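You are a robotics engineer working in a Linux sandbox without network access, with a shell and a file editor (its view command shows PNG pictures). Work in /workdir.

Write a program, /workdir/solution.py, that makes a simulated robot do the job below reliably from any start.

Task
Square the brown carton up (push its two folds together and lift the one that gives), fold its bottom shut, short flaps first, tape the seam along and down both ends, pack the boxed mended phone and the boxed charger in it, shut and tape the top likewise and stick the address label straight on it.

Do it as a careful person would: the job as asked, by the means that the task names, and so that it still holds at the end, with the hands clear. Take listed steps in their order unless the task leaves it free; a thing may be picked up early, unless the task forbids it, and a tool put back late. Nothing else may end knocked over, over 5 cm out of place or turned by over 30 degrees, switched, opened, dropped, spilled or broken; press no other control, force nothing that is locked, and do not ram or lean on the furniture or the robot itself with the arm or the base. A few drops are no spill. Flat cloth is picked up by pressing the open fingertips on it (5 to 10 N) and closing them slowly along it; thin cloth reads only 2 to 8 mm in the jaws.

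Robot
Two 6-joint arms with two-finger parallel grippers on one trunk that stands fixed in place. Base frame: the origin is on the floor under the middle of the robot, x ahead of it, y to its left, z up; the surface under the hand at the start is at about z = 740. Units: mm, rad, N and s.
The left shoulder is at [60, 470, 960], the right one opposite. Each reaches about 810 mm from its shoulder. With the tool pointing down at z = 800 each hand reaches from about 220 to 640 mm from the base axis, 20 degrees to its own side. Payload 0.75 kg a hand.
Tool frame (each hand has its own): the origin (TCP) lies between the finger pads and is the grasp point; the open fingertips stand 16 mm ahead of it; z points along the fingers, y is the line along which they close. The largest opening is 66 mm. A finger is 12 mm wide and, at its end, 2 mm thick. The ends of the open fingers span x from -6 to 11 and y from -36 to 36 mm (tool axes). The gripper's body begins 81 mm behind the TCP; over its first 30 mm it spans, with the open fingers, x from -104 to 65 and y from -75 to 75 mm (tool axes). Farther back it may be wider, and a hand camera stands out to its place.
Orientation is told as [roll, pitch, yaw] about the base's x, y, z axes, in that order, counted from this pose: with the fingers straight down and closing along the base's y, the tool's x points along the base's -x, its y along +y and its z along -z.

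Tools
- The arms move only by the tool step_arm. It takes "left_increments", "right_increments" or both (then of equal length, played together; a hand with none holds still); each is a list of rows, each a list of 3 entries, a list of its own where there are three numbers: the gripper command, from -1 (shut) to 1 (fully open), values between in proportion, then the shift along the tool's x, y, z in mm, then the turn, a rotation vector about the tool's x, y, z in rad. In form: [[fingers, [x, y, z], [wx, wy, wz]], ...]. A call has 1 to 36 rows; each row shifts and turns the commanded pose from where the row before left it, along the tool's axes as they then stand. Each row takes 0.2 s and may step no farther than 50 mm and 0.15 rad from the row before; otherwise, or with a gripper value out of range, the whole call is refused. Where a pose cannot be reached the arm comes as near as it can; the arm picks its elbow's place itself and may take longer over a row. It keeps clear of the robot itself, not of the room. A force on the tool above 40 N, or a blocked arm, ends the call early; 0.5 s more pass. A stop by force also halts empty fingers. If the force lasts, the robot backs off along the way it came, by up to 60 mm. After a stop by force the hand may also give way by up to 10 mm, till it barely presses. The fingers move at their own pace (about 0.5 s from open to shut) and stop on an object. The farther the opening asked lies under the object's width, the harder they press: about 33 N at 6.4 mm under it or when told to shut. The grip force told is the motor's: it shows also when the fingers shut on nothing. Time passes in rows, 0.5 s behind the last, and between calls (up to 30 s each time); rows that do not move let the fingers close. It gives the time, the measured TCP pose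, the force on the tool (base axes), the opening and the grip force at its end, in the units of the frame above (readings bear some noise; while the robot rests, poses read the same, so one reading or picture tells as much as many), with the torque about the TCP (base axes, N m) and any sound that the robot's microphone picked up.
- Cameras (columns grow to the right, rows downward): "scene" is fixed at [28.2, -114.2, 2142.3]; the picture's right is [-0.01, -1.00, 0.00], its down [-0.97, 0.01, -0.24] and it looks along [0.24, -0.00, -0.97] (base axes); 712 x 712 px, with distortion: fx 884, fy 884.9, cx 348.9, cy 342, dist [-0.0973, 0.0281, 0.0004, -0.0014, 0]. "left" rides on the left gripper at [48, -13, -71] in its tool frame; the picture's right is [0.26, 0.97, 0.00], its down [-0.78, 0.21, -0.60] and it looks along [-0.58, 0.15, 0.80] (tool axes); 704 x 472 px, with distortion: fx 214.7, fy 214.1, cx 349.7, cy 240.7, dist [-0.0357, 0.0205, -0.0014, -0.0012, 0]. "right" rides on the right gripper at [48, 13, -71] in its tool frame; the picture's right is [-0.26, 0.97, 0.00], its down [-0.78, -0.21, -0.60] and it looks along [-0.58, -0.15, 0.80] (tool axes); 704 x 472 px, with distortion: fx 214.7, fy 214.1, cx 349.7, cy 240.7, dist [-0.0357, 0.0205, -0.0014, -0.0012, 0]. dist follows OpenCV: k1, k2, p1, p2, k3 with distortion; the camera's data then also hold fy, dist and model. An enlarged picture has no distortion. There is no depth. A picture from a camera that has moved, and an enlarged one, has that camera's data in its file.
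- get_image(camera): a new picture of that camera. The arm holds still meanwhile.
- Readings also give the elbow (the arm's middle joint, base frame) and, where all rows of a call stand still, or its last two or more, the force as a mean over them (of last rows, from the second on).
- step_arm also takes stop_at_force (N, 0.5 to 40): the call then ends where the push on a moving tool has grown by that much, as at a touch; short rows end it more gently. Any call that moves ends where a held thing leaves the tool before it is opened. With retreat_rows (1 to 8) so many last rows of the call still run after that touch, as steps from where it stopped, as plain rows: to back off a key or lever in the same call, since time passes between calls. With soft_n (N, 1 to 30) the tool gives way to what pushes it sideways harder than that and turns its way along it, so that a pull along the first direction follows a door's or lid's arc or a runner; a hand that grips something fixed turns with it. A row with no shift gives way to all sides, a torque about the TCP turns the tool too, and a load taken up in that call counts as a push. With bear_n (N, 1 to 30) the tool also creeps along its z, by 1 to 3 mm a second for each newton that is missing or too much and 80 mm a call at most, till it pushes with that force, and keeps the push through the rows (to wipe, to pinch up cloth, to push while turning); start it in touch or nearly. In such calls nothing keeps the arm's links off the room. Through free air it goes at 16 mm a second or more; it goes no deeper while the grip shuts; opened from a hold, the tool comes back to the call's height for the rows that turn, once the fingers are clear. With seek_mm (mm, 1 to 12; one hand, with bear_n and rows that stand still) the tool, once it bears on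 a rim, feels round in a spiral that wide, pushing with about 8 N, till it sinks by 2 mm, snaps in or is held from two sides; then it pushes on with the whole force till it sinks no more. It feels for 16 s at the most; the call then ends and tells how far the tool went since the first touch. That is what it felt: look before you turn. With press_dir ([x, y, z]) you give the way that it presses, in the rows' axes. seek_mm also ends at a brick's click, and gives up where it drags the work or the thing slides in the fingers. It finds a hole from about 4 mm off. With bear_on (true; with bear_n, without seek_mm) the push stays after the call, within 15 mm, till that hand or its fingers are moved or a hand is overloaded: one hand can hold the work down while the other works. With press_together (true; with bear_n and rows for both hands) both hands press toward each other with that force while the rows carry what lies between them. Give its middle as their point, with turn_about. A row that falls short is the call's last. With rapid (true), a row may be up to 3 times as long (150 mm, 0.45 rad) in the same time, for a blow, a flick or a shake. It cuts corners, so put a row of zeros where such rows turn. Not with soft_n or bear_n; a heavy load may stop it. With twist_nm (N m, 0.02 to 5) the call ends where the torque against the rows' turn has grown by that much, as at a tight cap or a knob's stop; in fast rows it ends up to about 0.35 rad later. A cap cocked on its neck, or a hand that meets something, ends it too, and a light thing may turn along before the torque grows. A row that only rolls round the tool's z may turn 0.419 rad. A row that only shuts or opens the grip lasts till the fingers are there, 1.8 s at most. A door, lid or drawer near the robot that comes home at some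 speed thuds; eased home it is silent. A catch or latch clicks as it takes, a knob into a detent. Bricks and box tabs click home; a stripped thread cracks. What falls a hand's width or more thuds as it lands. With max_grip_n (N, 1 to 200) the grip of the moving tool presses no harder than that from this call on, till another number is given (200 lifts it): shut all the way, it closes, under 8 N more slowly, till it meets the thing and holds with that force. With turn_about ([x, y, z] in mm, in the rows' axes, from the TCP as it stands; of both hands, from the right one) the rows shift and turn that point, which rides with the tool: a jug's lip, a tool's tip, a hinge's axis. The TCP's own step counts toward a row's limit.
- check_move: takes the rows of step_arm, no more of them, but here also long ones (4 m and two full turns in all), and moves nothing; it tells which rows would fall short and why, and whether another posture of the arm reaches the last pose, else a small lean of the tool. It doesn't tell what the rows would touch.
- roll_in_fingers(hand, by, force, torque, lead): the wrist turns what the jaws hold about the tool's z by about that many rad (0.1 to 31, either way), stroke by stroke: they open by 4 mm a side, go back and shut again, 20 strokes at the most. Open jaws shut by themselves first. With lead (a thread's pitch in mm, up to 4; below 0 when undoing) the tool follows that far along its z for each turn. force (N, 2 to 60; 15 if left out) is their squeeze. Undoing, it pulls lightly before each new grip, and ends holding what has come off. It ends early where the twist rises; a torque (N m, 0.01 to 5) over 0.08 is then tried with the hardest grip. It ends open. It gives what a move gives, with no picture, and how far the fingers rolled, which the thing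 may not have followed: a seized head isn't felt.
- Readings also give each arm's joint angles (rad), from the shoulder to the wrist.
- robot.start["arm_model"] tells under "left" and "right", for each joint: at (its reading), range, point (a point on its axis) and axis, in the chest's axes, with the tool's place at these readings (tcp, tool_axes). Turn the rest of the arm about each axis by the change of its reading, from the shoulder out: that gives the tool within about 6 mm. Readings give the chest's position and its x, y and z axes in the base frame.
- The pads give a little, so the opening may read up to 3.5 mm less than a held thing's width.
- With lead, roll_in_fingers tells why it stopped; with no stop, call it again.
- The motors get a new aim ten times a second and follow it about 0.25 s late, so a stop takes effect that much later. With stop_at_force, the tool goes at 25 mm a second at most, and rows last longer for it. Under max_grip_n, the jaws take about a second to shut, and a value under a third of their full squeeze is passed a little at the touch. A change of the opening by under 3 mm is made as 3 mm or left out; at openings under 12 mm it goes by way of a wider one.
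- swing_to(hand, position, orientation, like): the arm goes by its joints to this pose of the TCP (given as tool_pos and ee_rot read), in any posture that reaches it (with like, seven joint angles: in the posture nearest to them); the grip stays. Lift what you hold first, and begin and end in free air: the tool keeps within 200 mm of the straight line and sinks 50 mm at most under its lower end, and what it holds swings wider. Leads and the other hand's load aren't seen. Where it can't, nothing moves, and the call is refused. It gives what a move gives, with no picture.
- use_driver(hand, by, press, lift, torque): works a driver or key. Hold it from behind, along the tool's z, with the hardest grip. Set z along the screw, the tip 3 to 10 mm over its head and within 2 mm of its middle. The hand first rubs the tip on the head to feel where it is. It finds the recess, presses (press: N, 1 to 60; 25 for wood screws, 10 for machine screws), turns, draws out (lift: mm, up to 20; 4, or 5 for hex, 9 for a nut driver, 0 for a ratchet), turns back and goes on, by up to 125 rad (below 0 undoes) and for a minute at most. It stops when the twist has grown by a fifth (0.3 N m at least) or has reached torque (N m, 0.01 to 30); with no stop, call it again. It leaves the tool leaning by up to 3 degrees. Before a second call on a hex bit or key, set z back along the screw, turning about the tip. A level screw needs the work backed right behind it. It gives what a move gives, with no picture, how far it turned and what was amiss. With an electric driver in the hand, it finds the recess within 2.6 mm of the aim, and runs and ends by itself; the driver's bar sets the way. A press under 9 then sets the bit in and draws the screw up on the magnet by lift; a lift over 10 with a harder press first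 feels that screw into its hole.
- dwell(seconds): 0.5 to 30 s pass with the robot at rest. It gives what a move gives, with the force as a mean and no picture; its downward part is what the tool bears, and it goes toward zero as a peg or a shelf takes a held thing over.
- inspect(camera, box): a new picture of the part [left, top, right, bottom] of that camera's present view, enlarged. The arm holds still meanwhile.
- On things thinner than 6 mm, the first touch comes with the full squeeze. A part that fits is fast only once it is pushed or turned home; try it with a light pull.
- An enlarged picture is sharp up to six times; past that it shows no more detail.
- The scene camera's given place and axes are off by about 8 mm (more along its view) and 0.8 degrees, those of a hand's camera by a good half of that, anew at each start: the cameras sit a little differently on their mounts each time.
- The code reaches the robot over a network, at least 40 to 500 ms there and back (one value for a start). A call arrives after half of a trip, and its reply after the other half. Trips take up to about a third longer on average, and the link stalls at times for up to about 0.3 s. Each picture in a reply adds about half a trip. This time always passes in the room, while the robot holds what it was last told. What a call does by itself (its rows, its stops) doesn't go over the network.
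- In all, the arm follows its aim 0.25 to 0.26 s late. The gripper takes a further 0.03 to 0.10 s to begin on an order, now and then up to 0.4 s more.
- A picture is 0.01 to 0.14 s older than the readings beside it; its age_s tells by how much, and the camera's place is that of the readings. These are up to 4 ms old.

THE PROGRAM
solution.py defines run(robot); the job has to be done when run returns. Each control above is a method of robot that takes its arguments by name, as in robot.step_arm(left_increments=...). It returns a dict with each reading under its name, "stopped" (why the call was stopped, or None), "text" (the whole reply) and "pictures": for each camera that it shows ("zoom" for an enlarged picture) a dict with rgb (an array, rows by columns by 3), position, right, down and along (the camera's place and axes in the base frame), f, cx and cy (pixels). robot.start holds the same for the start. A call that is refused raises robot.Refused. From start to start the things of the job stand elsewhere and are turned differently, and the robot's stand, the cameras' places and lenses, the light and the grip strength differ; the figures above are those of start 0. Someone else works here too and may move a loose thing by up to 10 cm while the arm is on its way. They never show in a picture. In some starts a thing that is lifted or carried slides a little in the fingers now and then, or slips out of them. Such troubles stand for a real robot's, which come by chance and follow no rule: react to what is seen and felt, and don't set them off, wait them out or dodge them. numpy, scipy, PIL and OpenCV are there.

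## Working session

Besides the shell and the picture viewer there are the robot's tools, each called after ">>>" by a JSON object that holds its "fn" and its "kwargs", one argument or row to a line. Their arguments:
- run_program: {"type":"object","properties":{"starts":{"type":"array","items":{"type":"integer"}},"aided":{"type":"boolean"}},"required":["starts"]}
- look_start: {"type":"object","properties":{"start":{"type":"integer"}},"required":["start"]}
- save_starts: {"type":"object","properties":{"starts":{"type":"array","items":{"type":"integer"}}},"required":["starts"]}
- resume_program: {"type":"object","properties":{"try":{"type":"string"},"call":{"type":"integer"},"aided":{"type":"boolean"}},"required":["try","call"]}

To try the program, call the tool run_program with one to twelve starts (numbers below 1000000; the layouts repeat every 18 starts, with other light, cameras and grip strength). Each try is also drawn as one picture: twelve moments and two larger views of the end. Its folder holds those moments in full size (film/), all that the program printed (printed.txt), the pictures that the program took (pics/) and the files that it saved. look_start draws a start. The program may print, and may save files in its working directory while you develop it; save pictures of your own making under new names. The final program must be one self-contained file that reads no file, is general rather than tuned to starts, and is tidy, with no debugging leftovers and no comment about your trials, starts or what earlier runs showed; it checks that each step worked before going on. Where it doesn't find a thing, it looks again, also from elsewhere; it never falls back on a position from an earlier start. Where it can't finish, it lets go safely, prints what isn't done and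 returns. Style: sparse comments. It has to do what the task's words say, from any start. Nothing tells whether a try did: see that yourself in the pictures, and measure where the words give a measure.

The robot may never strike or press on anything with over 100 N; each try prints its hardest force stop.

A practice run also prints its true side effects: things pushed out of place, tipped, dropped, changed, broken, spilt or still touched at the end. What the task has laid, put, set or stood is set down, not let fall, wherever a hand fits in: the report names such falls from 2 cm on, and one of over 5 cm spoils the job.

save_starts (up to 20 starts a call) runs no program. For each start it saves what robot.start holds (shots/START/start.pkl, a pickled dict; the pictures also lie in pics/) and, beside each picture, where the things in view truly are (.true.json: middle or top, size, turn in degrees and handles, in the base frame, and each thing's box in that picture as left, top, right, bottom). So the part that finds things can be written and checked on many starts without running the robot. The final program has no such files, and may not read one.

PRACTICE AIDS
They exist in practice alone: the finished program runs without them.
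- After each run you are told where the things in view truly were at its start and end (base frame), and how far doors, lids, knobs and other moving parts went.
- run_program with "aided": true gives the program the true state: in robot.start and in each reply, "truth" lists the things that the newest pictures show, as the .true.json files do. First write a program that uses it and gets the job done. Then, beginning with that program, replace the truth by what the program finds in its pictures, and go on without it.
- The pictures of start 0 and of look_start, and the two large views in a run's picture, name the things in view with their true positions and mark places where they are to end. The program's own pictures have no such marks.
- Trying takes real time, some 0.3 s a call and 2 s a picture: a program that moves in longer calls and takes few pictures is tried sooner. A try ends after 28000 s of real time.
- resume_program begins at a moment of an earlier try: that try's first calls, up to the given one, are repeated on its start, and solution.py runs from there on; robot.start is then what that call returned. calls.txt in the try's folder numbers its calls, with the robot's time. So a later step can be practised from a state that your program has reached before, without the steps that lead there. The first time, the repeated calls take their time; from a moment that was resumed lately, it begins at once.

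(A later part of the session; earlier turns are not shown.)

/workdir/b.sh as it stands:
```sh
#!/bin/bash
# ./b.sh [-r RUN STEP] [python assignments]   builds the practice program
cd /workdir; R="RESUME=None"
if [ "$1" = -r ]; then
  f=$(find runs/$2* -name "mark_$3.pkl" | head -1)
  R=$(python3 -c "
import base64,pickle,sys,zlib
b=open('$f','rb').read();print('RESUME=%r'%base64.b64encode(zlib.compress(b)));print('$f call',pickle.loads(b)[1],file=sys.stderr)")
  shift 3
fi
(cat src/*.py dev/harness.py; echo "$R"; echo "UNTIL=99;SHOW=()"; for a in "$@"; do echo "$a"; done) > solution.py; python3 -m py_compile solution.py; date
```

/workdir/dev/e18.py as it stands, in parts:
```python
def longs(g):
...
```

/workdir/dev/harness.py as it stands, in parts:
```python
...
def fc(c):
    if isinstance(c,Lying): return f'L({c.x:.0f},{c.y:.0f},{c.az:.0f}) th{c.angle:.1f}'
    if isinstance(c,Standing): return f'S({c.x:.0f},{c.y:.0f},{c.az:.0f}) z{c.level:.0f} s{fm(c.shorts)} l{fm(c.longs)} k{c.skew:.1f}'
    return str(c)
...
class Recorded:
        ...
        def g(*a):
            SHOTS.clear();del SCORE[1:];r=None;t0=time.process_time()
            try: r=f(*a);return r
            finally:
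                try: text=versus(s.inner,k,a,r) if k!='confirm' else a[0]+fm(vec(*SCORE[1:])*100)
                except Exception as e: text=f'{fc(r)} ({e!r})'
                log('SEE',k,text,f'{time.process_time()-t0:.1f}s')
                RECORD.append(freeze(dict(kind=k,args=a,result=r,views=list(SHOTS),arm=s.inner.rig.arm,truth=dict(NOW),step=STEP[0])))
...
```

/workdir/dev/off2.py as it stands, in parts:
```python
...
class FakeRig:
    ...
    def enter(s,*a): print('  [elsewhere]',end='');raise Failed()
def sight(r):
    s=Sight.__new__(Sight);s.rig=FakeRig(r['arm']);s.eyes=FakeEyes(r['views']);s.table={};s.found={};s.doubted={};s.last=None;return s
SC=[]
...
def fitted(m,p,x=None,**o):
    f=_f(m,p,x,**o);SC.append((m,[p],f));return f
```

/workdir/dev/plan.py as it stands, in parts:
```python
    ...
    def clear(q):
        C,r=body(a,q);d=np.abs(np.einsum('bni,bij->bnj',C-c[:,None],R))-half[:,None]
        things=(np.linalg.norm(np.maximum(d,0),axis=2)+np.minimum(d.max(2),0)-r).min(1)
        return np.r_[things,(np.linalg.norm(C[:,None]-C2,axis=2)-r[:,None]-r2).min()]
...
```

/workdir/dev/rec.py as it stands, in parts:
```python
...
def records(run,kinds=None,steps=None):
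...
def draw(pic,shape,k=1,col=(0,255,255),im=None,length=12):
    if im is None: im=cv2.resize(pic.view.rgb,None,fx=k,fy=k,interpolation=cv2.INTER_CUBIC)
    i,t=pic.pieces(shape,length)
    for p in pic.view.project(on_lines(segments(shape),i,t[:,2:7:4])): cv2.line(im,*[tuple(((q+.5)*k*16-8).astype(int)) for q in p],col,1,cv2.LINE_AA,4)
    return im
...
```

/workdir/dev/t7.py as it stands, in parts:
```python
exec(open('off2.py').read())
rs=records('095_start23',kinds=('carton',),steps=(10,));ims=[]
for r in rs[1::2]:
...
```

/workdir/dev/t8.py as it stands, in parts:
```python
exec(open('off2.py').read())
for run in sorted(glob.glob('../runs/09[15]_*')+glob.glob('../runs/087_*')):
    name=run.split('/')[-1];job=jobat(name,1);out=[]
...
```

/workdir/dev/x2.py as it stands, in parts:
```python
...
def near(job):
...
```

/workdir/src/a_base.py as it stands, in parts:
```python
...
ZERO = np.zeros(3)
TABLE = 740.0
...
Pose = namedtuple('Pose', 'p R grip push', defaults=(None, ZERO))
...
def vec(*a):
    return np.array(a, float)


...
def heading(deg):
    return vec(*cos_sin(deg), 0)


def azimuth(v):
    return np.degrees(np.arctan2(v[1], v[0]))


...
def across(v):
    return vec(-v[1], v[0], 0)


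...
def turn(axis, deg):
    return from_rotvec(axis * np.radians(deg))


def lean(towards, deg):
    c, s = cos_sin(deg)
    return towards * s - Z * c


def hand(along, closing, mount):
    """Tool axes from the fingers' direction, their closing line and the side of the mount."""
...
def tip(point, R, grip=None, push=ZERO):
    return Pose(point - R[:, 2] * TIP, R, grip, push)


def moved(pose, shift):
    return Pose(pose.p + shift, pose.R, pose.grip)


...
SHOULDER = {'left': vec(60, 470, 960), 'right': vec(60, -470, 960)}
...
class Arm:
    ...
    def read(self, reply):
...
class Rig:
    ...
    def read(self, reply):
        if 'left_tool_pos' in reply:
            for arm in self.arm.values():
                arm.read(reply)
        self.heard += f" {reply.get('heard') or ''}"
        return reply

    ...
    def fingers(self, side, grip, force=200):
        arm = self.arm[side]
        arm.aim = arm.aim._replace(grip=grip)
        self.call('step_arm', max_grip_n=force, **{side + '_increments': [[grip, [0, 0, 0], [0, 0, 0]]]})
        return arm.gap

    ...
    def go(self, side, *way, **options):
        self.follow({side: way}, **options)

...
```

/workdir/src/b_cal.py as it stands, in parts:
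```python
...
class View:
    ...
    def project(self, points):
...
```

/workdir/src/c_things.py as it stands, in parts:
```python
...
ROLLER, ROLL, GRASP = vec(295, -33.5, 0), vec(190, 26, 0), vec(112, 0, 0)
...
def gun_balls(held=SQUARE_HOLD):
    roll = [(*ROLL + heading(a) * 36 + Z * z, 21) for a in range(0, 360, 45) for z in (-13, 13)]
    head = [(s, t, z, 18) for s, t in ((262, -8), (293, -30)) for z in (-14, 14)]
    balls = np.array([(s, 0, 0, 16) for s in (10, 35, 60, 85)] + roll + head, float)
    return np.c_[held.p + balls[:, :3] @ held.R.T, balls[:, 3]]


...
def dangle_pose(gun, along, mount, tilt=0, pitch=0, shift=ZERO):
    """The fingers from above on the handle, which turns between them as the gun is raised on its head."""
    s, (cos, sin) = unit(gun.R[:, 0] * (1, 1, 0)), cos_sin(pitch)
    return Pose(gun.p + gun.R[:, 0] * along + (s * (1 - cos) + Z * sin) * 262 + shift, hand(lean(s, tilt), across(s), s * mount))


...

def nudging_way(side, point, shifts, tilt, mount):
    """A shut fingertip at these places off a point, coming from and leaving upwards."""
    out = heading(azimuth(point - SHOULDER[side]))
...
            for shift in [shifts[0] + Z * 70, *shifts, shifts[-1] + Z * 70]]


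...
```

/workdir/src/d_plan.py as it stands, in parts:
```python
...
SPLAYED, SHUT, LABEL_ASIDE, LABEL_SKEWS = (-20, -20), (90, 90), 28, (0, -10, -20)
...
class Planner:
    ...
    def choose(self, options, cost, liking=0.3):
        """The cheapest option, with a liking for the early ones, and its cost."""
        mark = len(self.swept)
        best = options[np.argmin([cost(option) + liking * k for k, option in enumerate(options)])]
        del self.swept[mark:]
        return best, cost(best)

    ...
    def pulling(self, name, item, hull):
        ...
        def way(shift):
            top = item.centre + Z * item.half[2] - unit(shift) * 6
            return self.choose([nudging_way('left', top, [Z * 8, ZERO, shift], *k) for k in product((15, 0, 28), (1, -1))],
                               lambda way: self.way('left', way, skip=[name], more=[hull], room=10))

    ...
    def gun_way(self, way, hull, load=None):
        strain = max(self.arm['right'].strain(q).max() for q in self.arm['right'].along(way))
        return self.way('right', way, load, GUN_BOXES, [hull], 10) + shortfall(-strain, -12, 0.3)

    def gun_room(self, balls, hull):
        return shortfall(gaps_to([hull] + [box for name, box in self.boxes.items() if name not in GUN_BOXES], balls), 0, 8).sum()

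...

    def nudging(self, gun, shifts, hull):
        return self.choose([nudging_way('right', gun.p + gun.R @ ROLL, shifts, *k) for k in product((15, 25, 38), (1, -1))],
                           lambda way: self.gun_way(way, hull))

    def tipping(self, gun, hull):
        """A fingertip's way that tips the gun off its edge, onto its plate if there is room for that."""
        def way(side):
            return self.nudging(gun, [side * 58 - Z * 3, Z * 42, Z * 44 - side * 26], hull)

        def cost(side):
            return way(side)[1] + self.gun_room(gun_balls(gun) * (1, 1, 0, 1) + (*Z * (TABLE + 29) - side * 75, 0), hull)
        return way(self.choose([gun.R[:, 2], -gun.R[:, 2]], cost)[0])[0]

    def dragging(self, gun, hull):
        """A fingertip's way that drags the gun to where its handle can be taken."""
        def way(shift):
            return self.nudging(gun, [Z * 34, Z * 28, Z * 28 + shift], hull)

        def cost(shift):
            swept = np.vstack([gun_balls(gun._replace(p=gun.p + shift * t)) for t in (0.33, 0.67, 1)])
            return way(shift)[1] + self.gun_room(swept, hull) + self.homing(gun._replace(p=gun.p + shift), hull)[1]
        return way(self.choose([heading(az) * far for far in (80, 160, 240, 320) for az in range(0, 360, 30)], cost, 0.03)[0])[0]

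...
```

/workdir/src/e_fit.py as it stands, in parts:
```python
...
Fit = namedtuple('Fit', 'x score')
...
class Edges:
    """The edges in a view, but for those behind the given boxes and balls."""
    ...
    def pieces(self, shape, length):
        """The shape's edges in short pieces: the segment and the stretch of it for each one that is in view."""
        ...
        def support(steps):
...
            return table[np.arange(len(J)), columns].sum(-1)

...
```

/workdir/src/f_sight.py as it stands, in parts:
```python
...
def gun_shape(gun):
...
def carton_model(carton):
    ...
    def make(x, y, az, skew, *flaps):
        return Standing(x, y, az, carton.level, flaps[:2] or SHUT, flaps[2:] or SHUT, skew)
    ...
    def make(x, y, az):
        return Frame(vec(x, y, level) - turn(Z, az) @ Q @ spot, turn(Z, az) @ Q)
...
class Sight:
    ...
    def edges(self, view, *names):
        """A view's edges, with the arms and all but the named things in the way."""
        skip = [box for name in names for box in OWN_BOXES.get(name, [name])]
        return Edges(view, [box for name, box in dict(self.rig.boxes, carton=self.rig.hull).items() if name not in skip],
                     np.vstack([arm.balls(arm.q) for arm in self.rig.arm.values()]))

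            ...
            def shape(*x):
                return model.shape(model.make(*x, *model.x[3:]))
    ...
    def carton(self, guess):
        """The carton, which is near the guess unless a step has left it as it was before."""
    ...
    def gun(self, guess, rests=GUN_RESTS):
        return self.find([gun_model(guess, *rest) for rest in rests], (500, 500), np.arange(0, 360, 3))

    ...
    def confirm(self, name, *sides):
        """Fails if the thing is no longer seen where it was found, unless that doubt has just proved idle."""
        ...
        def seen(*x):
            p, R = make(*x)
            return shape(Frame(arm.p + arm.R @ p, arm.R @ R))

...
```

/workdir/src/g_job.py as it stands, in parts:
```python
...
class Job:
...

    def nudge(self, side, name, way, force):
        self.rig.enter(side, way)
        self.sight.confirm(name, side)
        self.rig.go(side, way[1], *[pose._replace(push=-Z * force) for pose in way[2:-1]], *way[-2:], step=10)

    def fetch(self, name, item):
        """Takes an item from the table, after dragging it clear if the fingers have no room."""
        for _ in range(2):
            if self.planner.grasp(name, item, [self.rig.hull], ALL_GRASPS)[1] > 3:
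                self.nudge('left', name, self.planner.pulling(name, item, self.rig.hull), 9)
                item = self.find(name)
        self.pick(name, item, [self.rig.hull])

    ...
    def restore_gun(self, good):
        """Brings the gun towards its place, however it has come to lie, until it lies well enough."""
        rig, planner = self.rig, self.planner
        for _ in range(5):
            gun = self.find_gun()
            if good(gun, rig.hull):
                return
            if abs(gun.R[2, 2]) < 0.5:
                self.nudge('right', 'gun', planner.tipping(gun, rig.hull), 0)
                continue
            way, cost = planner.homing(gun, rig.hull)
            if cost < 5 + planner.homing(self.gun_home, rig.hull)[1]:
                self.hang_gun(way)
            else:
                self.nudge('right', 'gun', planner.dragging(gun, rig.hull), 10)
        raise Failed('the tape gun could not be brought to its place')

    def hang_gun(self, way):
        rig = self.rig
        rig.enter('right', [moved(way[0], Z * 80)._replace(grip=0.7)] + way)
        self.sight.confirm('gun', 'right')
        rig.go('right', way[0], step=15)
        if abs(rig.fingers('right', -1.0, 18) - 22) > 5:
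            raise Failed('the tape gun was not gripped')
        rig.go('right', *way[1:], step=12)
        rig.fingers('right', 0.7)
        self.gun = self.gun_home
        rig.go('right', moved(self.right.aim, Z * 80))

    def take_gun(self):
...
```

View /workdir/pics/m.png

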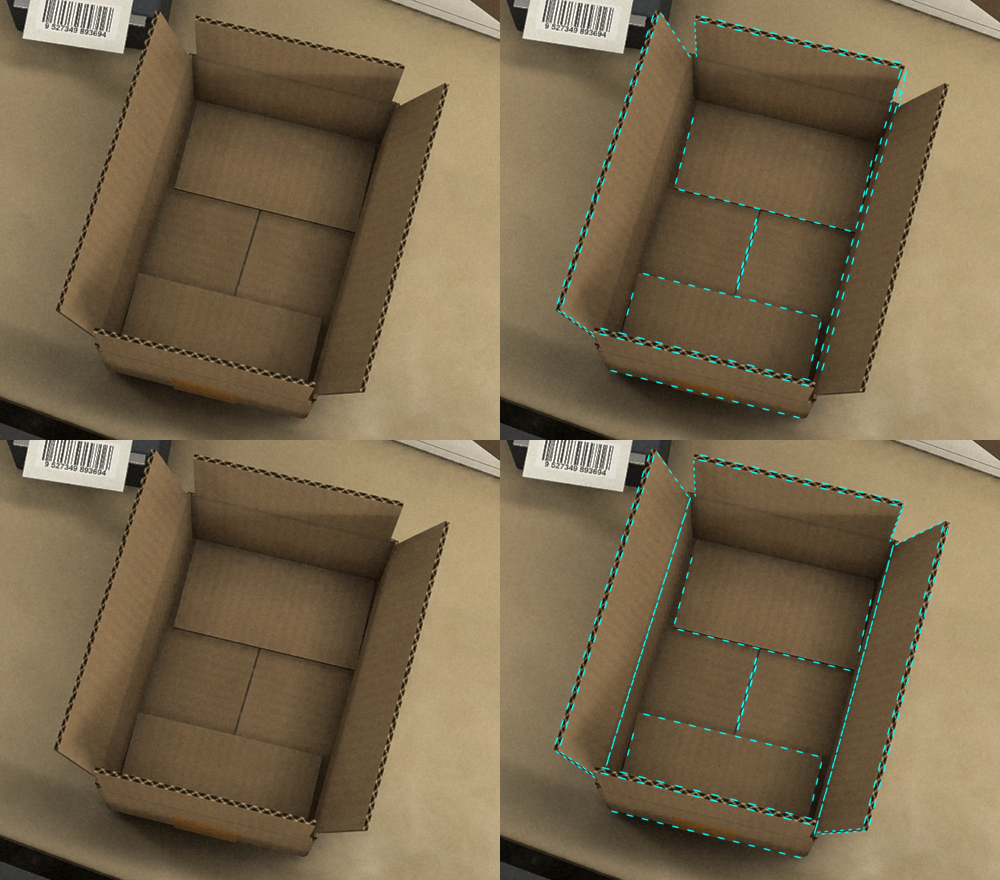

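```bash
cd /workdir && cat src/e_fit.py
```

```text
# ----------------------------------------------- fitting shapes to pictures

CORNERS = np.array(list(product((-1, 1), repeat=3)))
EDGES = np.array([(i, j) for i in range(8) for j in range(i) if i ^ j in (1, 2, 4)])

FAINT = 0.012

Shape = namedtuple('Shape', 'boxes lines', defaults=(np.zeros((0, 2, 3)),))
Fit = namedtuple('Fit', 'x score')


def segments(shape):
    return np.vstack([shape.lines] + [(box.centre + CORNERS * box.half @ box.R.T)[EDGES] for box in shape.boxes])


def polyline(points):
    return np.stack([points[:-1], points[1:]], 1)


def arc(centre, R, radius, count, first=0, last=360):
    return polyline(centre + np.array([heading(a) for a in np.linspace(first, last, count + 1)]) * radius @ R.T)


def hidden(points, eye, boxes, balls=()):
    """Which points lie behind boxes or balls."""
    out = np.zeros(points.shape[:-1], bool)
    for box in boxes:
        t = np.array([side * (box.half - 0.4) - (points - box.centre) @ box.R for side in (-1, 1)]) / ((eye - points) @ box.R + 1e-9)
        out |= np.maximum(t.min(0).max(-1), 0) < np.minimum(t.max(0).min(-1), 1)
    rays, far = unit(points - eye), norm(points - eye)
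    for *centre, radius in balls:
        along = rays @ (centre - eye)
        out |= norm(centre - eye) ** 2 - along ** 2 + (along - np.clip(along, 0, far)) ** 2 < radius ** 2
    return out


def tones(rgb):
    """Brightness and two colour differences, all independent of the light's strength."""
    r, g, b = np.moveaxis(np.log(cv2.GaussianBlur(rgb.astype(np.float32), (0, 0), 0.7) + 15), -1, 0)
    return np.dstack([(r + g + b) / 3, 2 * (r - g), 1.2 * (g - b)])


def sample(image, pixels):
    flat = pixels.reshape(-1, 2).astype(np.float32)
    padded = np.vstack([flat, np.zeros((-len(flat) % 1000, 2), np.float32)]).reshape(-1, 1000, 2)
    values = cv2.remap(image, padded, None, cv2.INTER_LINEAR).reshape(padded.shape[0] * 1000, -1)
    return values[:len(flat)].reshape(pixels.shape[:-1] + (-1,))


class Edges:
    """The edges in a view, but for those behind the given boxes and balls."""

    def __init__(self, view, boxes=(), balls=()):
        self.view, self.image = view, tones(view.rgb)
        self.boxes, self.balls = list(boxes), [ball for ball in balls if norm(ball[:3] - view.c) > ball[3] + 5]

    def sees(self, points, boxes=()):
        return self.view.inside(self.view.project(points), 4) & ~hidden(points, self.view.c, self.boxes + list(boxes), self.balls)

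    def at(self, points):
        return sample(self.image, self.view.project(points))

    def pieces(self, shape, length):
        """The shape's edges in short pieces: the segment and the stretch of it for each one that is in view."""
        lines = segments(shape)
        counts = np.round(norm(lines[:, 1] - lines[:, 0]) / length + 0.1).astype(int)
        index = np.repeat(np.arange(len(lines)), counts)
        t = (np.concatenate([np.arange(n) for n in counts])[:, None] + np.linspace(0.1, 0.9, 9)) / counts[index, None]
        points = on_lines(lines, index, t[:, ::4])
        pixels = self.view.project(points)
        seen = self.sees(points, shape.boxes).all(1) & (norm(pixels[:, 2] - pixels[:, 0]) > 4)
        if len(shape.boxes) > 1:
            seen &= (gaps_to(shape.boxes, np.c_[points[:, 1], np.zeros(len(t))][:, None]) < 0.5).sum(1) < 2
        return index[seen], t[seen]

    def peaks(self, pixels, normals, reach):
        """Offsets and strengths of the edges that run along each piece."""
        offsets = np.arange(-16, 17)
        profile = sample(self.image, pixels[:, :, None] + normals[:, None, None] * offsets[:, None]).mean(1)
        slope = norm(profile[:, 2:] - profile[:, :-2]) / 2
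        before, here, after = slope[:, :-2], slope[:, 1:-1], slope[:, 2:]
        faint = FAINT ** 2 + (3 * np.percentile(slope, 30, axis=1, keepdims=True)) ** 2
        strength = (here > before) * (here >= after) * (abs(offsets[2:-2]) <= reach) * here ** 2 / (here ** 2 + faint)
        places = offsets[2:-2] + np.clip((after - before) / (4 * here - 2 * after - 2 * before + 1e-9), -0.5, 0.5)
        best = np.argsort(-strength, 1)[:, :8]
        return np.take_along_axis(places, best, 1), np.take_along_axis(strength, best, 1)

    def linearised(self, shapes, index, t, reach):
        """Per piece: how it shifts from the first shape to the others, and the edges near it."""
        pixels = self.view.project(on_lines(segments(shapes[0]), index, t))
        normals = unit(pixels[:, -1] - pixels[:, 0]) @ [[0, 1], [-1, 0]]
        shifts = [((self.view.project(on_lines(segments(shape), index, t[:, 4:5]))[:, 0] - pixels[:, 4]) * normals).sum(1)
                  for shape in shapes[1:]]
        return np.array(shifts).reshape(-1, len(index)).T, *self.peaks(pixels, normals, reach)

    def directions(self, centre):
        """Each pixel's nearby edges as a vector of twice their angle; none where a level is hidden."""
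        scale, level = self.view.f[0] / norm(self.view.c - centre), grid(centre, 450, 6)
        dy, dx = np.gradient(cv2.GaussianBlur(self.image, (0, 0), 1), axis=(0, 1))
        energy = cv2.GaussianBlur((dx * dx + dy * dy).sum(-1), (0, 0), 3) + (FAINT / 2) ** 2
        for pixel in self.view.project(level[hidden(level, self.view.c, self.boxes, self.balls)]).astype(int):
            cv2.circle(energy, pixel.tolist(), int(16 * scale + 1), 1e9, -1)
        return cv2.GaussianBlur(np.dstack([(dx * dx - dy * dy).sum(-1), 2 * (dx * dy).sum(-1)]) / energy[..., None], (0, 0), 2.5 * scale)


def on_lines(lines, index, t):
    return lines[index, None, 0] + (lines[index, None, 1] - lines[index, None, 0]) * t[..., None]


def refine(picture, shape, x, spread, rounds=((14, 2.5), (8, 1.5), (5, 0.9)), length=12, guess=None):
    """The parameters near x at which the shape's edges best lie on those of the picture."""
    random, spread = np.random.default_rng(0), vec(*spread)
    x, guess = vec(*x), vec(*x if guess is None else guess)
    for reach, width in rounds:
        shapes = [shape(*x + dx) for dx in np.vstack([0 * x, np.diag(spread * 0.05)])]
        index, t = picture.pieces(shapes[0], length)
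        if not len(index):
            return Fit(x, 0)
        J, places, strengths = picture.linearised(shapes, index, t, reach)
        offsets = np.arange(-4 * reach - 4, 4 * reach + 5) / 4
        table = (strengths[..., None] * np.exp(-0.5 * ((offsets - places[..., None]) / width) ** 2)).max(1)
        table[:, [0, -1]] = 0

        def support(steps):
            columns = np.clip(np.rint((steps @ J.T / 0.05 - offsets[0]) * 4).astype(int), 0, len(offsets) - 1)
            return table[np.arange(len(J)), columns].sum(-1)

        step, scatter = 0 * x, np.eye(len(x)) * min(1, reach / 10) ** 2
        for _ in range(9):
            steps = np.vstack([step, random.multivariate_normal(step, scatter, 500)])
            gain = support(steps) - 0.5 * ((steps + (x - guess) / spread) ** 2).sum(1)
            best = steps[np.argsort(-gain)[:40]]
            step, scatter = best[0], np.cov(best.T) * 1.2 + np.eye(len(x)) * 1e-5
        x = x + step * spread
    return Fit(x, support(step) / (len(J) + 6))


def grid(centre, reach, step=5, axes=np.eye(3)):
    """Level points around a centre, as far as reach along the first two axes."""
    i, j = np.meshgrid(*[np.arange(-(k // step), k // step + 1) * step for k in np.broadcast_to(reach, 2)], indexing='ij')
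    return centre + i[..., None] * axes[:, 0] + j[..., None] * axes[:, 1]


def search(picture, shape, places, azimuths, count=4):
    """The likeliest x, y and azimuth for a shape that keeps its form."""
    view, centre = picture.view, np.median(places, 0)
    field = picture.directions(centre)
    found = []
    for az in azimuths:
        placed = shape(*centre[:2], az)
        index, t = picture.pieces(placed, 12)
        if len(index) > 10:
            ends = on_lines(segments(placed), index, t[:, 3:6:2])[::len(index) // 100 + 1]
            dx, dy = unit(np.diff(view.project(ends), axis=1)[:, 0]).T
            along = sample(field, view.project(ends.mean(1) + (places - centre)[:, None])) * np.c_[dy * dy - dx * dx, -2 * dx * dy]
            scores = along.sum(2).mean(1)
            found += [(scores[k], *places[k, :2], az) for k in np.argsort(-scores)[:25]]
    out = []
    for _, *x in sorted(found, reverse=True):
        if len(out) < count and all(norm((vec(*x) - other) * (1, 1, 1.5)) > 18 for other in out):
            out.append(x)
    return out
```

```bash
cd /workdir/dev && cat > t9.py <<'E'
exec(open('off2.py').read())
rows=[]
for run in sorted(glob.glob('../runs/09[15]_*')):
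    name=run.split('/')[-1];seen=set()
    for r in records(name,kinds=('carton',),steps=(4,5,6,10,11,12,14,15,16)):
        c=r['result']
        if not isinstance(c,Standing) or c.longs==SHUT: continue
        if name=='095_start23' and r['step']==10 and c.longs[0]>0 and c.longs[1]<-8: c=c._replace(longs=(-18,-17))
        key=(c.level,round(c.az/30),*np.round(vec(*c.shorts,*c.longs)/25))
        if key in seen: continue
        seen.add(key);s=sight(r);near=s.edges(r['views'][-1],'carton');m=carton_model(c)
        def ev(f): return f.score,len(near.pieces(m.shape(m.make(*f.x)),12)[0])
        best=fitted(m,near);b=ev(best)
        for k,angles in zip(range(4,8),[(0,45,93)]*2+[(-20,0,25,53)]*2):
            for a in angles:
                if abs(best.x[k]-a)>15:
                    o=fitted(m,near,np.r_[best.x[:k],a,best.x[k+1:]],rounds=((8,1.5),(5,.9)))
                    if abs(o.x[k]-best.x[k])>10: rows.append((name,r['step'],k,best.x[k],o.x[k],*b,*ev(o)))
        SC.clear()
pickle.dump(rows,open('/tmp/rows.pkl','wb'))
A=np.array([r[5:] for r in rows]);print(len(A))
d=A[:,0]-A[:,2];print('mean',np.percentile(d,[0,.5,1,2,5,50]).round(3))
for th in (0.1,.2,.3,.4,.5):
    d=A[:,0]*(A[:,1]+6)-th*A[:,1]-A[:,2]*(A[:,3]+6)+th*A[:,3];print(th,np.percentile(d,[0,.5,1,2,5,50]).round(1))
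for i in np.argsort(A[:,0]-A[:,2])[:8]: print(rows[i][:3],np.round(rows[i][3:],2))
E
time python3 t9.py
```

```text
1095
mean [-0.1 -0.   0.   0.   0.   0.1]
0.1 [-16.7  -4.2  -2.4  -0.9   3.9  27.4]
0.2 [-12.2  -1.5  -0.4   0.9   6.1  28.6]
0.3 [-7.7  0.1  0.5  2.3  7.2 29.4]
0.4 [-4.7  0.2  0.6  3.5  8.5 30.2]
0.5 [-10.4   0.8   1.1   3.5   9.7  31.2]
('095_start23', 10, 6) [-19.1   3.6   0.6 316.    0.7 259. ]
('095_start23', 16, 4) [ 72.   95.1   0.6 267.    0.7 248. ]
('095_start21', 4, 5) [ 92.8  -3.4   0.6 226.    0.6 205. ]
('091_start6', 4, 4) [100.8  38.9   0.6 236.    0.6 246. ]
('091_start8', 6, 4) [ 92.5  -3.    0.6 236.    0.6 212. ]
('095_start21', 5, 5) [ 89.5  -3.4   0.6 238.    0.6 205. ]
('095_start23', 11, 7) [-17.1  -5.9   0.6 295.    0.6 275. ]
('091_start19', 11, 7) [-18.3  -4.1   0.7 266.    0.7 241. ]
real	1m40.129s
user	2m56.866s
sys	0m0.262s
```

```bash
cd /workdir && python3 - <<'E'
import sys
sys.path.insert(0,'dev'); from sub import sub
sub("Fit = namedtuple('Fit', 'x score')","Fit = namedtuple('Fit', 'x score weight', defaults=(0,))  # the edges' support: its mean, and its sum beyond chance")
sub("    return Fit(x, support(step) / (len(J) + 6))","    return Fit(x, support(step) / (len(J) + 6), support(step) - 0.2 * len(J))")
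sub("best = other if other.score > best.score + 0.03 else best\n        self.last","best = other if other.score > best.score + 0.03 and other.weight > best.weight else best\n        self.last")
E
cd dev; cat > t7.py <<'E'
exec(open('off2.py').read())
r=records('095_start23',kinds=('carton',),steps=(10,))[1];s=sight(r);s.last=r['args'][0];s.table['scene']=ZERO;print(fc(s.carton(r['args'][0])))
E
python3 t7.py; cd ..; ./b.sh -r 095_start28 8 'UNTIL=9'
```

```text
S(370,-69,3) z842 s[-0 1] l[-19 -16] k-2.4
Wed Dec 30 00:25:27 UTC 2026runs/095_start28/mark_8.pkl call 350
```

>>> {"fn": "resume_program", "kwargs": {
  "try": "095_start28",
  "call": 350,
  "aided": true
}}

```text
start 28: the program ran to its end; ended at 1493 s after 276 calls; force stops 0; side effects: none; picture: runs/096_start28/film.png
truly, at the start (base frame, mm): brown carton middle [277.0, -137.0, 742.0], turned -93.0 degrees; boxed mended phone middle [286.0, 149.0, 765.0], turned 159.0 degrees; brown carton inside top [232.0, -135.0, 818.0], turned -93.0 degrees; boxed charger middle [272.0, 44.0, 755.0], turned -8.0 degrees; address label middle [485.0, 119.0, 815.0], turned -108.0 degrees; brown carton back top flap middle [359.0, -291.0, 751.0], turned to 0.0 degrees (shut 90.0, open 0.0); brown carton back wall middle [270.0, -287.0, 751.0], turned to 178.0 degrees (shut 90.0, open 0.0); brown carton front top flap middle [366.0, -141.0, 742.0], turned to 0.0 degrees (shut 90.0, open 0.0); brown carton left top flap middle [364.0, -106.0, 748.0], turned to 0.0 degrees (shut 90.0, open 0.0); label feeder middle [510.0, 111.0, 777.0], turned -108.0 degrees; leaflet middle [619.0, -195.0, 873.0], turned -89.0 degrees; brown carton left wall middle [279.0, -102.0, 748.0], turned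 to 2.0 degrees (shut 90.0, open 0.0); brown carton back bottom flap middle [181.0, -283.0, 751.0], turned to 0.0 degrees (shut 90.0, open 0.0); brown carton front bottom flap middle [188.0, -133.0, 742.0], turned to 0.0 degrees (shut 90.0, open 0.0); red tape gun middle [344.0, -521.0, 769.0], turned 10.0 degrees; brown carton left bottom flap middle [194.0, -98.0, 748.0], turned to 0.0 degrees (shut 90.0, open 0.0)
truly, at the end (base frame, mm): brown carton middle [371.0, -220.0, 866.0], turned 1.0 degrees; boxed mended phone middle [277.0, 214.0, 765.0], turned -150.0 degrees; brown carton inside top [370.0, -143.0, 911.0], turned 1.0 degrees; boxed charger middle [403.0, 182.0, 755.0], turned -29.0 degrees; address label middle [485.0, 119.0, 815.0], turned -108.0 degrees; red dust blower middle [400.0, 555.0, 800.0], turned -90.0 degrees; orange press pad middle [265.0, -704.0, 767.0], turned -90.0 degrees; press pad rest middle [265.0, -704.0, 752.0], turned -90.0 degrees; blue spray bottle middle [480.0, 550.0, 799.0], turned -90.0 degrees; cracked black glass middle [274.0, -808.0, 768.0], turned -90.0 degrees; bare display middle [258.0, -808.0, 766.0], turned -90.0 degrees
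truly, parts that move: brown carton back top flap turns from 90 (shut) to 0 (open) degrees: 0 at the start, -0.9 to 3.6 on the way, 1.7 at the end; brown carton back wall turns from 90 (shut) to 0 (open) degrees: 178 at the start, 46.3 to 178 on the way, 92.5 at the end; brown carton front top flap turns from 90 (shut) to 0 (open) degrees: 0 at the start, -0.2 to 3.9 on the way, 0.9 at the end; brown carton left top flap turns from 90 (shut) to 0 (open) degrees: 0 at the start, 0 to 3.7 on the way, 1.2 at the end; brown carton left wall turns from 90 (shut) to 0 (open) degrees: 2 at the start, 2 to 133.7 on the way, 87.5 at the end; brown carton back bottom flap turns from 90 (shut) to 0 (open) degrees: 0 at the start, 0 to 90.4 on the way, 90.4 at the end; brown carton front bottom flap turns from 90 (shut) to 0 (open) degrees: 0 at the start, -0.6 to 90.4 on the way, 90.3 at the end; brown carton left bottom flap turns from 90 (shut) to 0 (open) degrees: 0 at the start, 0 to 154.9 on the way, 94.1 at the end
  @393 step 8 Trying again: the tape gun could not be brought to its place
  @439 step 8 Trying again: the tape gun could not be brought to its place
  @485 step 8 Trying again: the tape gun could not be brought to its place
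  @531 step 8 Trying again: the tape gun could not be brought to its place
  @577 step 8 Trying again: the tape gun could not be brought to its place
  @623 step 8 Giving up: the tape gun could not be brought to its place
NOT DONE from 8 put the tape gun back
calls 626 cpu 198
```

```bash
cd /workdir && head -22 runs/096_start28/log.txt | cut -c1-140; cd dev; cat > t7.py <<'E'
exec(open('off2.py').read())
rs=records('096_start28',kinds=('gun',))[:3];ims=[]
for r in rs:
    v=r['views'][-1];g=r['result'];im=draw(Edges(v),gun_shape(g),1);c=v.project(g.p+g.R@vec(150,0,0)).astype(int);c=np.clip(c,235,712-235)
    ims+=[im[c[1]-235:c[1]+235,c[0]-200:c[0]+200]]
cv2.imwrite('../pics/m.png',np.hstack(ims)[...,::-1])
E
python3 t7.py
```

```text
350 ==== STEP 8 put the tape gun back
353 SEE gun [350 -458 786] -32 n0 t1 sc0.48 true[347 -456 786] -31 tilt90 5.3s
354 step 19 t743 r[345 -526 881] e[-0 0 -1] F[0 -1 2] Ty0.13 g0.0  
356 SEE confirm gun[45] 0.1s
357 step 27 t751 r[390 -454 931] e[1 1 2] F[1 -1 -3] Ty-0.13 g0.0  
358 step 18 t755 r[219 -577 1139] e[1 -1 1] F[0 -0 -3] Ty-0.17 g0.0  
362 SEE gun [373 -418 786] -16 n0 t1 sc0.46 true[370 -416 786] -15 tilt90 5.5s
363 step 19 t768 r[416 -375 881] e[-2 -3 -1] F[-1 -0 2] Ty0.15 g0.0  
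365 SEE confirm gun[55] 0.1s
366 step 26 t775 r[397 -455 929] e[1 -2 0] F[1 1 -3] Ty-0.15 g0.0  
367 step 19 t780 r[219 -576 1141] e[1 -0 3] F[2 -0 -2] Ty-0.14 g0.0  
371 SEE gun [358 -466 786] -33 n0 t1 sc0.48 true[356 -464 786] -32 tilt90 5.2s
372 step 19 t792 r[351 -534 881] e[-1 -1 -1] F[-0 -0 2] Ty0.19 g0.0  
374 SEE confirm gun[48] 0.1s
375 step 26 t799 r[399 -461 930] e[1 2 1] F[1 0 -4] Ty-0.11 g0.0  
376 step 18 t803 r[219 -577 1140] e[-0 -1 2] F[1 -1 -3] Ty-0.13 g0.0  
380 SEE gun [382 -426 786] -17 n0 t1 sc0.46 true[379 -424 786] -16 tilt90 7.7s
381 step 19 t818 r[428 -384 882] e[-1 -2 0] F[1 -2 2] Ty0.15 g0.0  
383 SEE confirm gun[51] 0.0s
384 step 27 t825 r[404 -464 930] e[1 -2 1] F[0 -1 -4] Ty-0.17 g0.0  
385 step 19 t830 r[218 -576 1139] e[-1 -0 1] F[1 0 -2] Ty-0.13 g0.0  
389 SEE gun [364 -471 786] -34 n0 t1 sc0.48 true[363 -471 786] -34 tilt90 5.4s
```

View /workdir/pics/m.png

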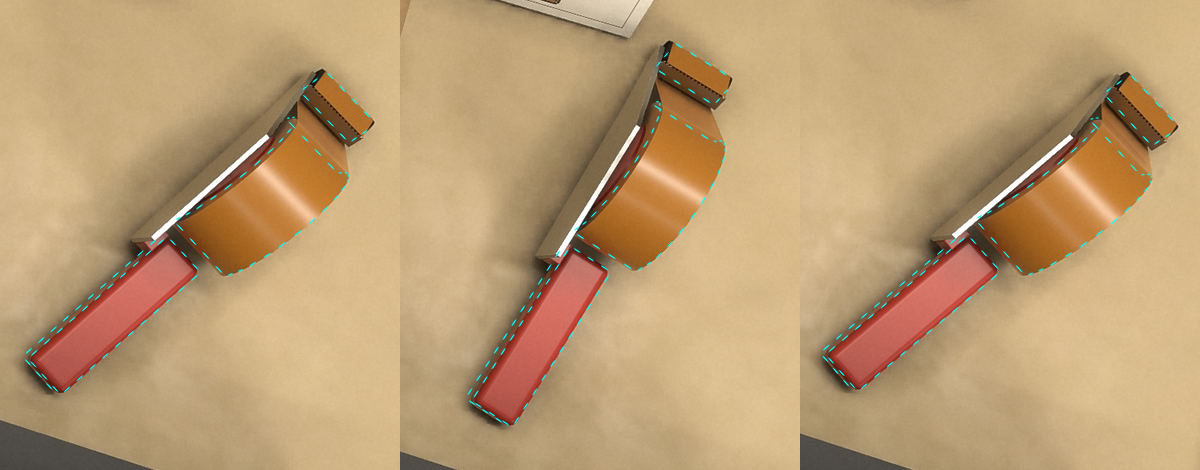

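```bash
cd /workdir && python3 - <<'E'
import sys,re
sys.path.insert(0,'dev'); from sub import sub
s=open('src/d_plan.py').read()
a=s.index("    def nudging(self, gun");b=s.index("    def dragging(self")
sub(s[a:b],'''    def tipping(self, gun, hull):
        """The hand's way that tips the gun off its edge, onto its plate if there is room for that."""
        def way(side):
            return self.choose([tipping_way(gun, side, *k) for k in product((20, 35, 5), (1, -1))], lambda way: self.gun_way(way, hull))

        def cost(side):
            return way(side)[1] + self.gun_room(gun_balls(gun) * (1, 1, 0, 1) + (*Z * (TABLE + 29) + side * 75, 0), hull)
        return way(self.choose([-gun.R[:, 2], gun.R[:, 2]], cost, 1)[0])[0]

''')
sub("""            return self.nudging(gun, [Z * 34, Z * 28, Z * 28 + shift], hull)
""","""            return self.choose([nudging_way('right', gun.p + gun.R @ ROLL + Z * 28, shift, *k) for k in product((15, 25, 38), (1, -1))],
                               lambda way: self.gun_way(way, hull))
""")
sub("nudging_way('left', top, [Z * 8, ZERO, shift], *k)","nudging_way('left', top, shift, *k)")
sub('''def nudging_way(side, point, shifts, tilt, mount):
    """A shut fingertip at these places off a point, coming from and leaving upwards."""
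    out = heading(azimuth(point - SHOULDER[side]))
    return [tip(point + shift, hand(lean(out, tilt), out, across(out) * mount), -1.0)
            for shift in [shifts[0] + Z * 70, *shifts, shifts[-1] + Z * 70]]
''','''def tipping_way(gun, side, tilt, mount):
    """The handle of a gun that stands on edge, rolled to that side until the gun will fall."""
    pose, pivot = dangle_pose(gun, 45, mount, tilt, 0, Z * 10), vec(*(gun.p + side * 27)[:2], TABLE)
    rolls = {angle: turn(np.cross(Z, side), angle) for angle in (0, 13, 26, 38)}
    return [Pose(pivot + R @ (pose.p - pivot) + Z * angle / 4, R @ pose.R) for angle, R in rolls.items()]


def nudging_way(side, point, shift, tilt, mount):
    """A shut fingertip comes down on a point, drags it by shift and leaves upwards."""
    out = heading(azimuth(point - SHOULDER[side]))
    R = hand(lean(out, tilt), out, across(out) * mount)
    return [tip(point + offset, R, -1.0, -Z * force)
            for offset, force in ((Z * 75, 0), (Z * 7, 0), (ZERO, 10), (shift, 10), (shift, 0), (shift + Z * 70, 0))]
''')
sub('''    def nudge(self, side, name, way, force):
        self.rig.enter(side, way)
        self.sight.confirm(name, side)
        self.rig.go(side, way[1], *[pose._replace(push=-Z * force) for pose in way[2:-1]], *way[-2:], step=10)
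''','''    def nudge(self, side, name, way):
        self.rig.enter(side, way)
        self.sight.confirm(name, side)
        self.rig.go(side, *way[1:], step=10)
''')
sub("self.rig.hull), 9)","self.rig.hull))")
sub("planner.dragging(gun, rig.hull), 10)","planner.dragging(gun, rig.hull))")
sub("self.nudge('right', 'gun', planner.tipping(gun, rig.hull), 0)","self.lead_gun(planner.tipping(gun, rig.hull), 33, 200)")
sub("""                self.hang_gun(way)
""","""                self.lead_gun(way, 22, 18)
                self.gun = self.gun_home
""")
sub("    def hang_gun(self, way):\n","    def lead_gun(self, way, width, force):\n")
sub("""        if abs(rig.fingers('right', -1.0, 18) - 22) > 5:""","""        if abs(rig.fingers('right', -1.0, force) - width) > 5:""")
sub("""        self.gun = self.gun_home
        rig.go('right', moved(self.right.aim, Z * 80))
""","""        rig.go('right', moved(self.right.aim, -self.right.aim.R[:, 2] * 80))
""")
E
./b.sh -r 095_start28 8 'UNTIL=9' 'TRIES=2'
```

```text
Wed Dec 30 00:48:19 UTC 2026runs/095_start28/mark_8.pkl call 350
```

>>> {"fn": "resume_program", "kwargs": {
  "try": "095_start28",
  "call": 350,
  "aided": true
}}

```text
start 28: the program ran to its end; ended at 824 s after 34 calls; force stops 0; side effects: none; picture: runs/097_start28/film.png
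truly, at the start (base frame, mm): brown carton middle [277.0, -137.0, 742.0], turned -93.0 degrees; boxed mended phone middle [286.0, 149.0, 765.0], turned 159.0 degrees; brown carton inside top [232.0, -135.0, 818.0], turned -93.0 degrees; boxed charger middle [272.0, 44.0, 755.0], turned -8.0 degrees; address label middle [485.0, 119.0, 815.0], turned -108.0 degrees; brown carton back top flap middle [359.0, -291.0, 751.0], turned to 0.0 degrees (shut 90.0, open 0.0); brown carton back wall middle [270.0, -287.0, 751.0], turned to 178.0 degrees (shut 90.0, open 0.0); brown carton front top flap middle [366.0, -141.0, 742.0], turned to 0.0 degrees (shut 90.0, open 0.0); brown carton left top flap middle [364.0, -106.0, 748.0], turned to 0.0 degrees (shut 90.0, open 0.0); label feeder middle [510.0, 111.0, 777.0], turned -108.0 degrees; leaflet middle [619.0, -195.0, 873.0], turned -89.0 degrees; brown carton left wall middle [279.0, -102.0, 748.0], turned to 2.0 degrees (shut 90.0, open 0.0); brown carton back bottom flap middle [181.0, -283.0, 751.0], turned to 0.0 degrees (shut 90.0, open 0.0); brown carton front bottom flap middle [188.0, -133.0, 742.0], turned to 0.0 degrees (shut 90.0, open 0.0); red tape gun middle [344.0, -521.0, 769.0], turned 10.0 degrees; brown carton left bottom flap middle [194.0, -98.0, 748.0], turned to 0.0 degrees (shut 90.0, open 0.0)
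truly, at the end (base frame, mm): brown carton middle [371.0, -220.0, 866.0], turned 1.0 degrees; boxed mended phone middle [277.0, 214.0, 765.0], turned -150.0 degrees; brown carton inside top [370.0, -143.0, 911.0], turned 1.0 degrees; boxed charger middle [403.0, 182.0, 755.0], turned -29.0 degrees; address label middle [485.0, 119.0, 815.0], turned -108.0 degrees; red dust blower middle [400.0, 555.0, 800.0], turned -90.0 degrees; orange press pad middle [265.0, -704.0, 767.0], turned -90.0 degrees; red tape gun middle [334.0, -533.0, 769.0], turned 8.0 degrees; press pad rest middle [265.0, -704.0, 752.0], turned -90.0 degrees; blue spray bottle middle [480.0, 550.0, 799.0], turned -90.0 degrees; cracked black glass middle [274.0, -808.0, 768.0], turned -90.0 degrees; bare display middle [258.0, -808.0, 766.0], turned -90.0 degrees
truly, parts that move: brown carton back top flap turns from 90 (shut) to 0 (open) degrees: 0 at the start, 0 to 0 on the way, 0 at the end; brown carton back wall turns from 90 (shut) to 0 (open) degrees: 178 at the start, 92.5 to 178 on the way, 92.5 at the end; brown carton front top flap turns from 90 (shut) to 0 (open) degrees: 0 at the start, 0 to 0 on the way, 0 at the end; brown carton left top flap turns from 90 (shut) to 0 (open) degrees: 0 at the start, 0 to 1.2 on the way, 1.2 at the end; brown carton left wall turns from 90 (shut) to 0 (open) degrees: 2 at the start, 2 to 87.5 on the way, 87.5 at the end; brown carton back bottom flap turns from 90 (shut) to 0 (open) degrees: 0 at the start, 0 to 90.4 on the way, 90.4 at the end; brown carton front bottom flap turns from 90 (shut) to 0 (open) degrees: 0 at the start, 0 to 90.3 on the way, 90.3 at the end; brown carton left bottom flap turns from 90 (shut) to 0 (open) degrees: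 0 at the start, 0 to 94.1 on the way, 94.1 at the end
  @376 step 8 Trying again: stopped in row 13 (right hand): the held thing left the tool; the commanded pose is now the measured one
calls 384 cpu 19
```

```bash
cd /workdir && head -40 runs/097_start28/log.txt | cut -c1-140
```

```text
350 ==== STEP 8 put the tape gun back
353 SEE gun [350 -458 786] -32 n0 t1 sc0.48 true[347 -456 786] -31 tilt90 5.7s
354 step 1 t740 r[218 -575 1138] e[-1 1 -0] F[-0 0 1] Ty0.05 g55.7  
355 step 11 t743 r[260 -405 846] e[0 -2 0] F[0 -1 2] Ty0.15 g55.7  
357 SEE confirm gun[46] 0.0s
358 step 6 t747 r[257 -403 767] e[-2 -0 1] F[0 1 3] Ty0.08 g55.7  
359 step 1 t748 r[257 -404 766] e[-3 -1 -0] F[2 -0 8] Ty0.07 g33.9  
360 step 8 t751 r[271 -385 786] e[-1 -1 -0] F[-3 -2 -2] Ty0.24 g33.9  
361 step 1 t752 r[272 -384 787] e[1 -0 0] F[-2 -2 1] Ty-0.09 g55.7  
362 step 3 t753 r[291 -338 848] e[-0 0 -1] F[0 -0 -3] Ty-0.11 g55.7  
363 step 12 t756 r[222 -575 1139] e[3 1 2] F[2 0 -3] Ty-0.15 g55.7  
367 SEE gun [363 -429 769] -24 n1 t0 sc0.65 true[360 -427 769] -24 tilt0 7.2s
368 step 28 t772 r[266 -404 850] e[-0 0 1] F[1 0 3] Ty0.13 g55.7  
370 SEE confirm gun[65] 0.1s
371 step 6 t776 r[264 -405 769] e[-2 -1 -0] F[0 1 2] Ty0.11 g55.7  
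372 step 1 t778 r[264 -406 768] e[-2 -2 -1] F[3 1 4] Ty0.10 g22.0  
373 step 36 t786 r[309 -423 1067] e[1 -1 -2] F[-4 -1 -6] Ty0.25 g21.8  
374 step 36 t794 r[473 -494 1063] e[-0 -0 -4] F[-7 1 -8] Ty-0.18 g21.8  
375 step 36 t802 r[290 -550 920] e[-0 -1 2] F[2 -1 1] Ty-0.04 g23.2  
376 step 14 t806 r[239 -559 796] e[-52 -10 -122] F[2 -1 -3] Ty0.25 g16.8  stopped in row 13 (right hand): the held thing left the tool; the 
376 FAILED stopped in row 13 (right hand): the held thing left the tool; the commanded pose is now the measured one check:332<play:360<play:
377 step 1 t807 r[239 -559 796] e[0 0 0] F[0 0 -0] Ty0.09 g41.8  
379 step 8 t810 r[241 -560 876] e[2 -1 0] F[1 -1 -5] Ty-0.12 g41.8  
380 step 21 t816 r[218 -577 1140] e[-1 -1 2] F[0 0 -3] Ty-0.13 g41.8  
384 SEE gun [337 -534 769] 8 n1 t0 sc0.69 true[334 -533 769] 8 tilt0 6.0s
384 DONE S(378,-146,0) z916 s[90 90] l[90 90] k2.5
```

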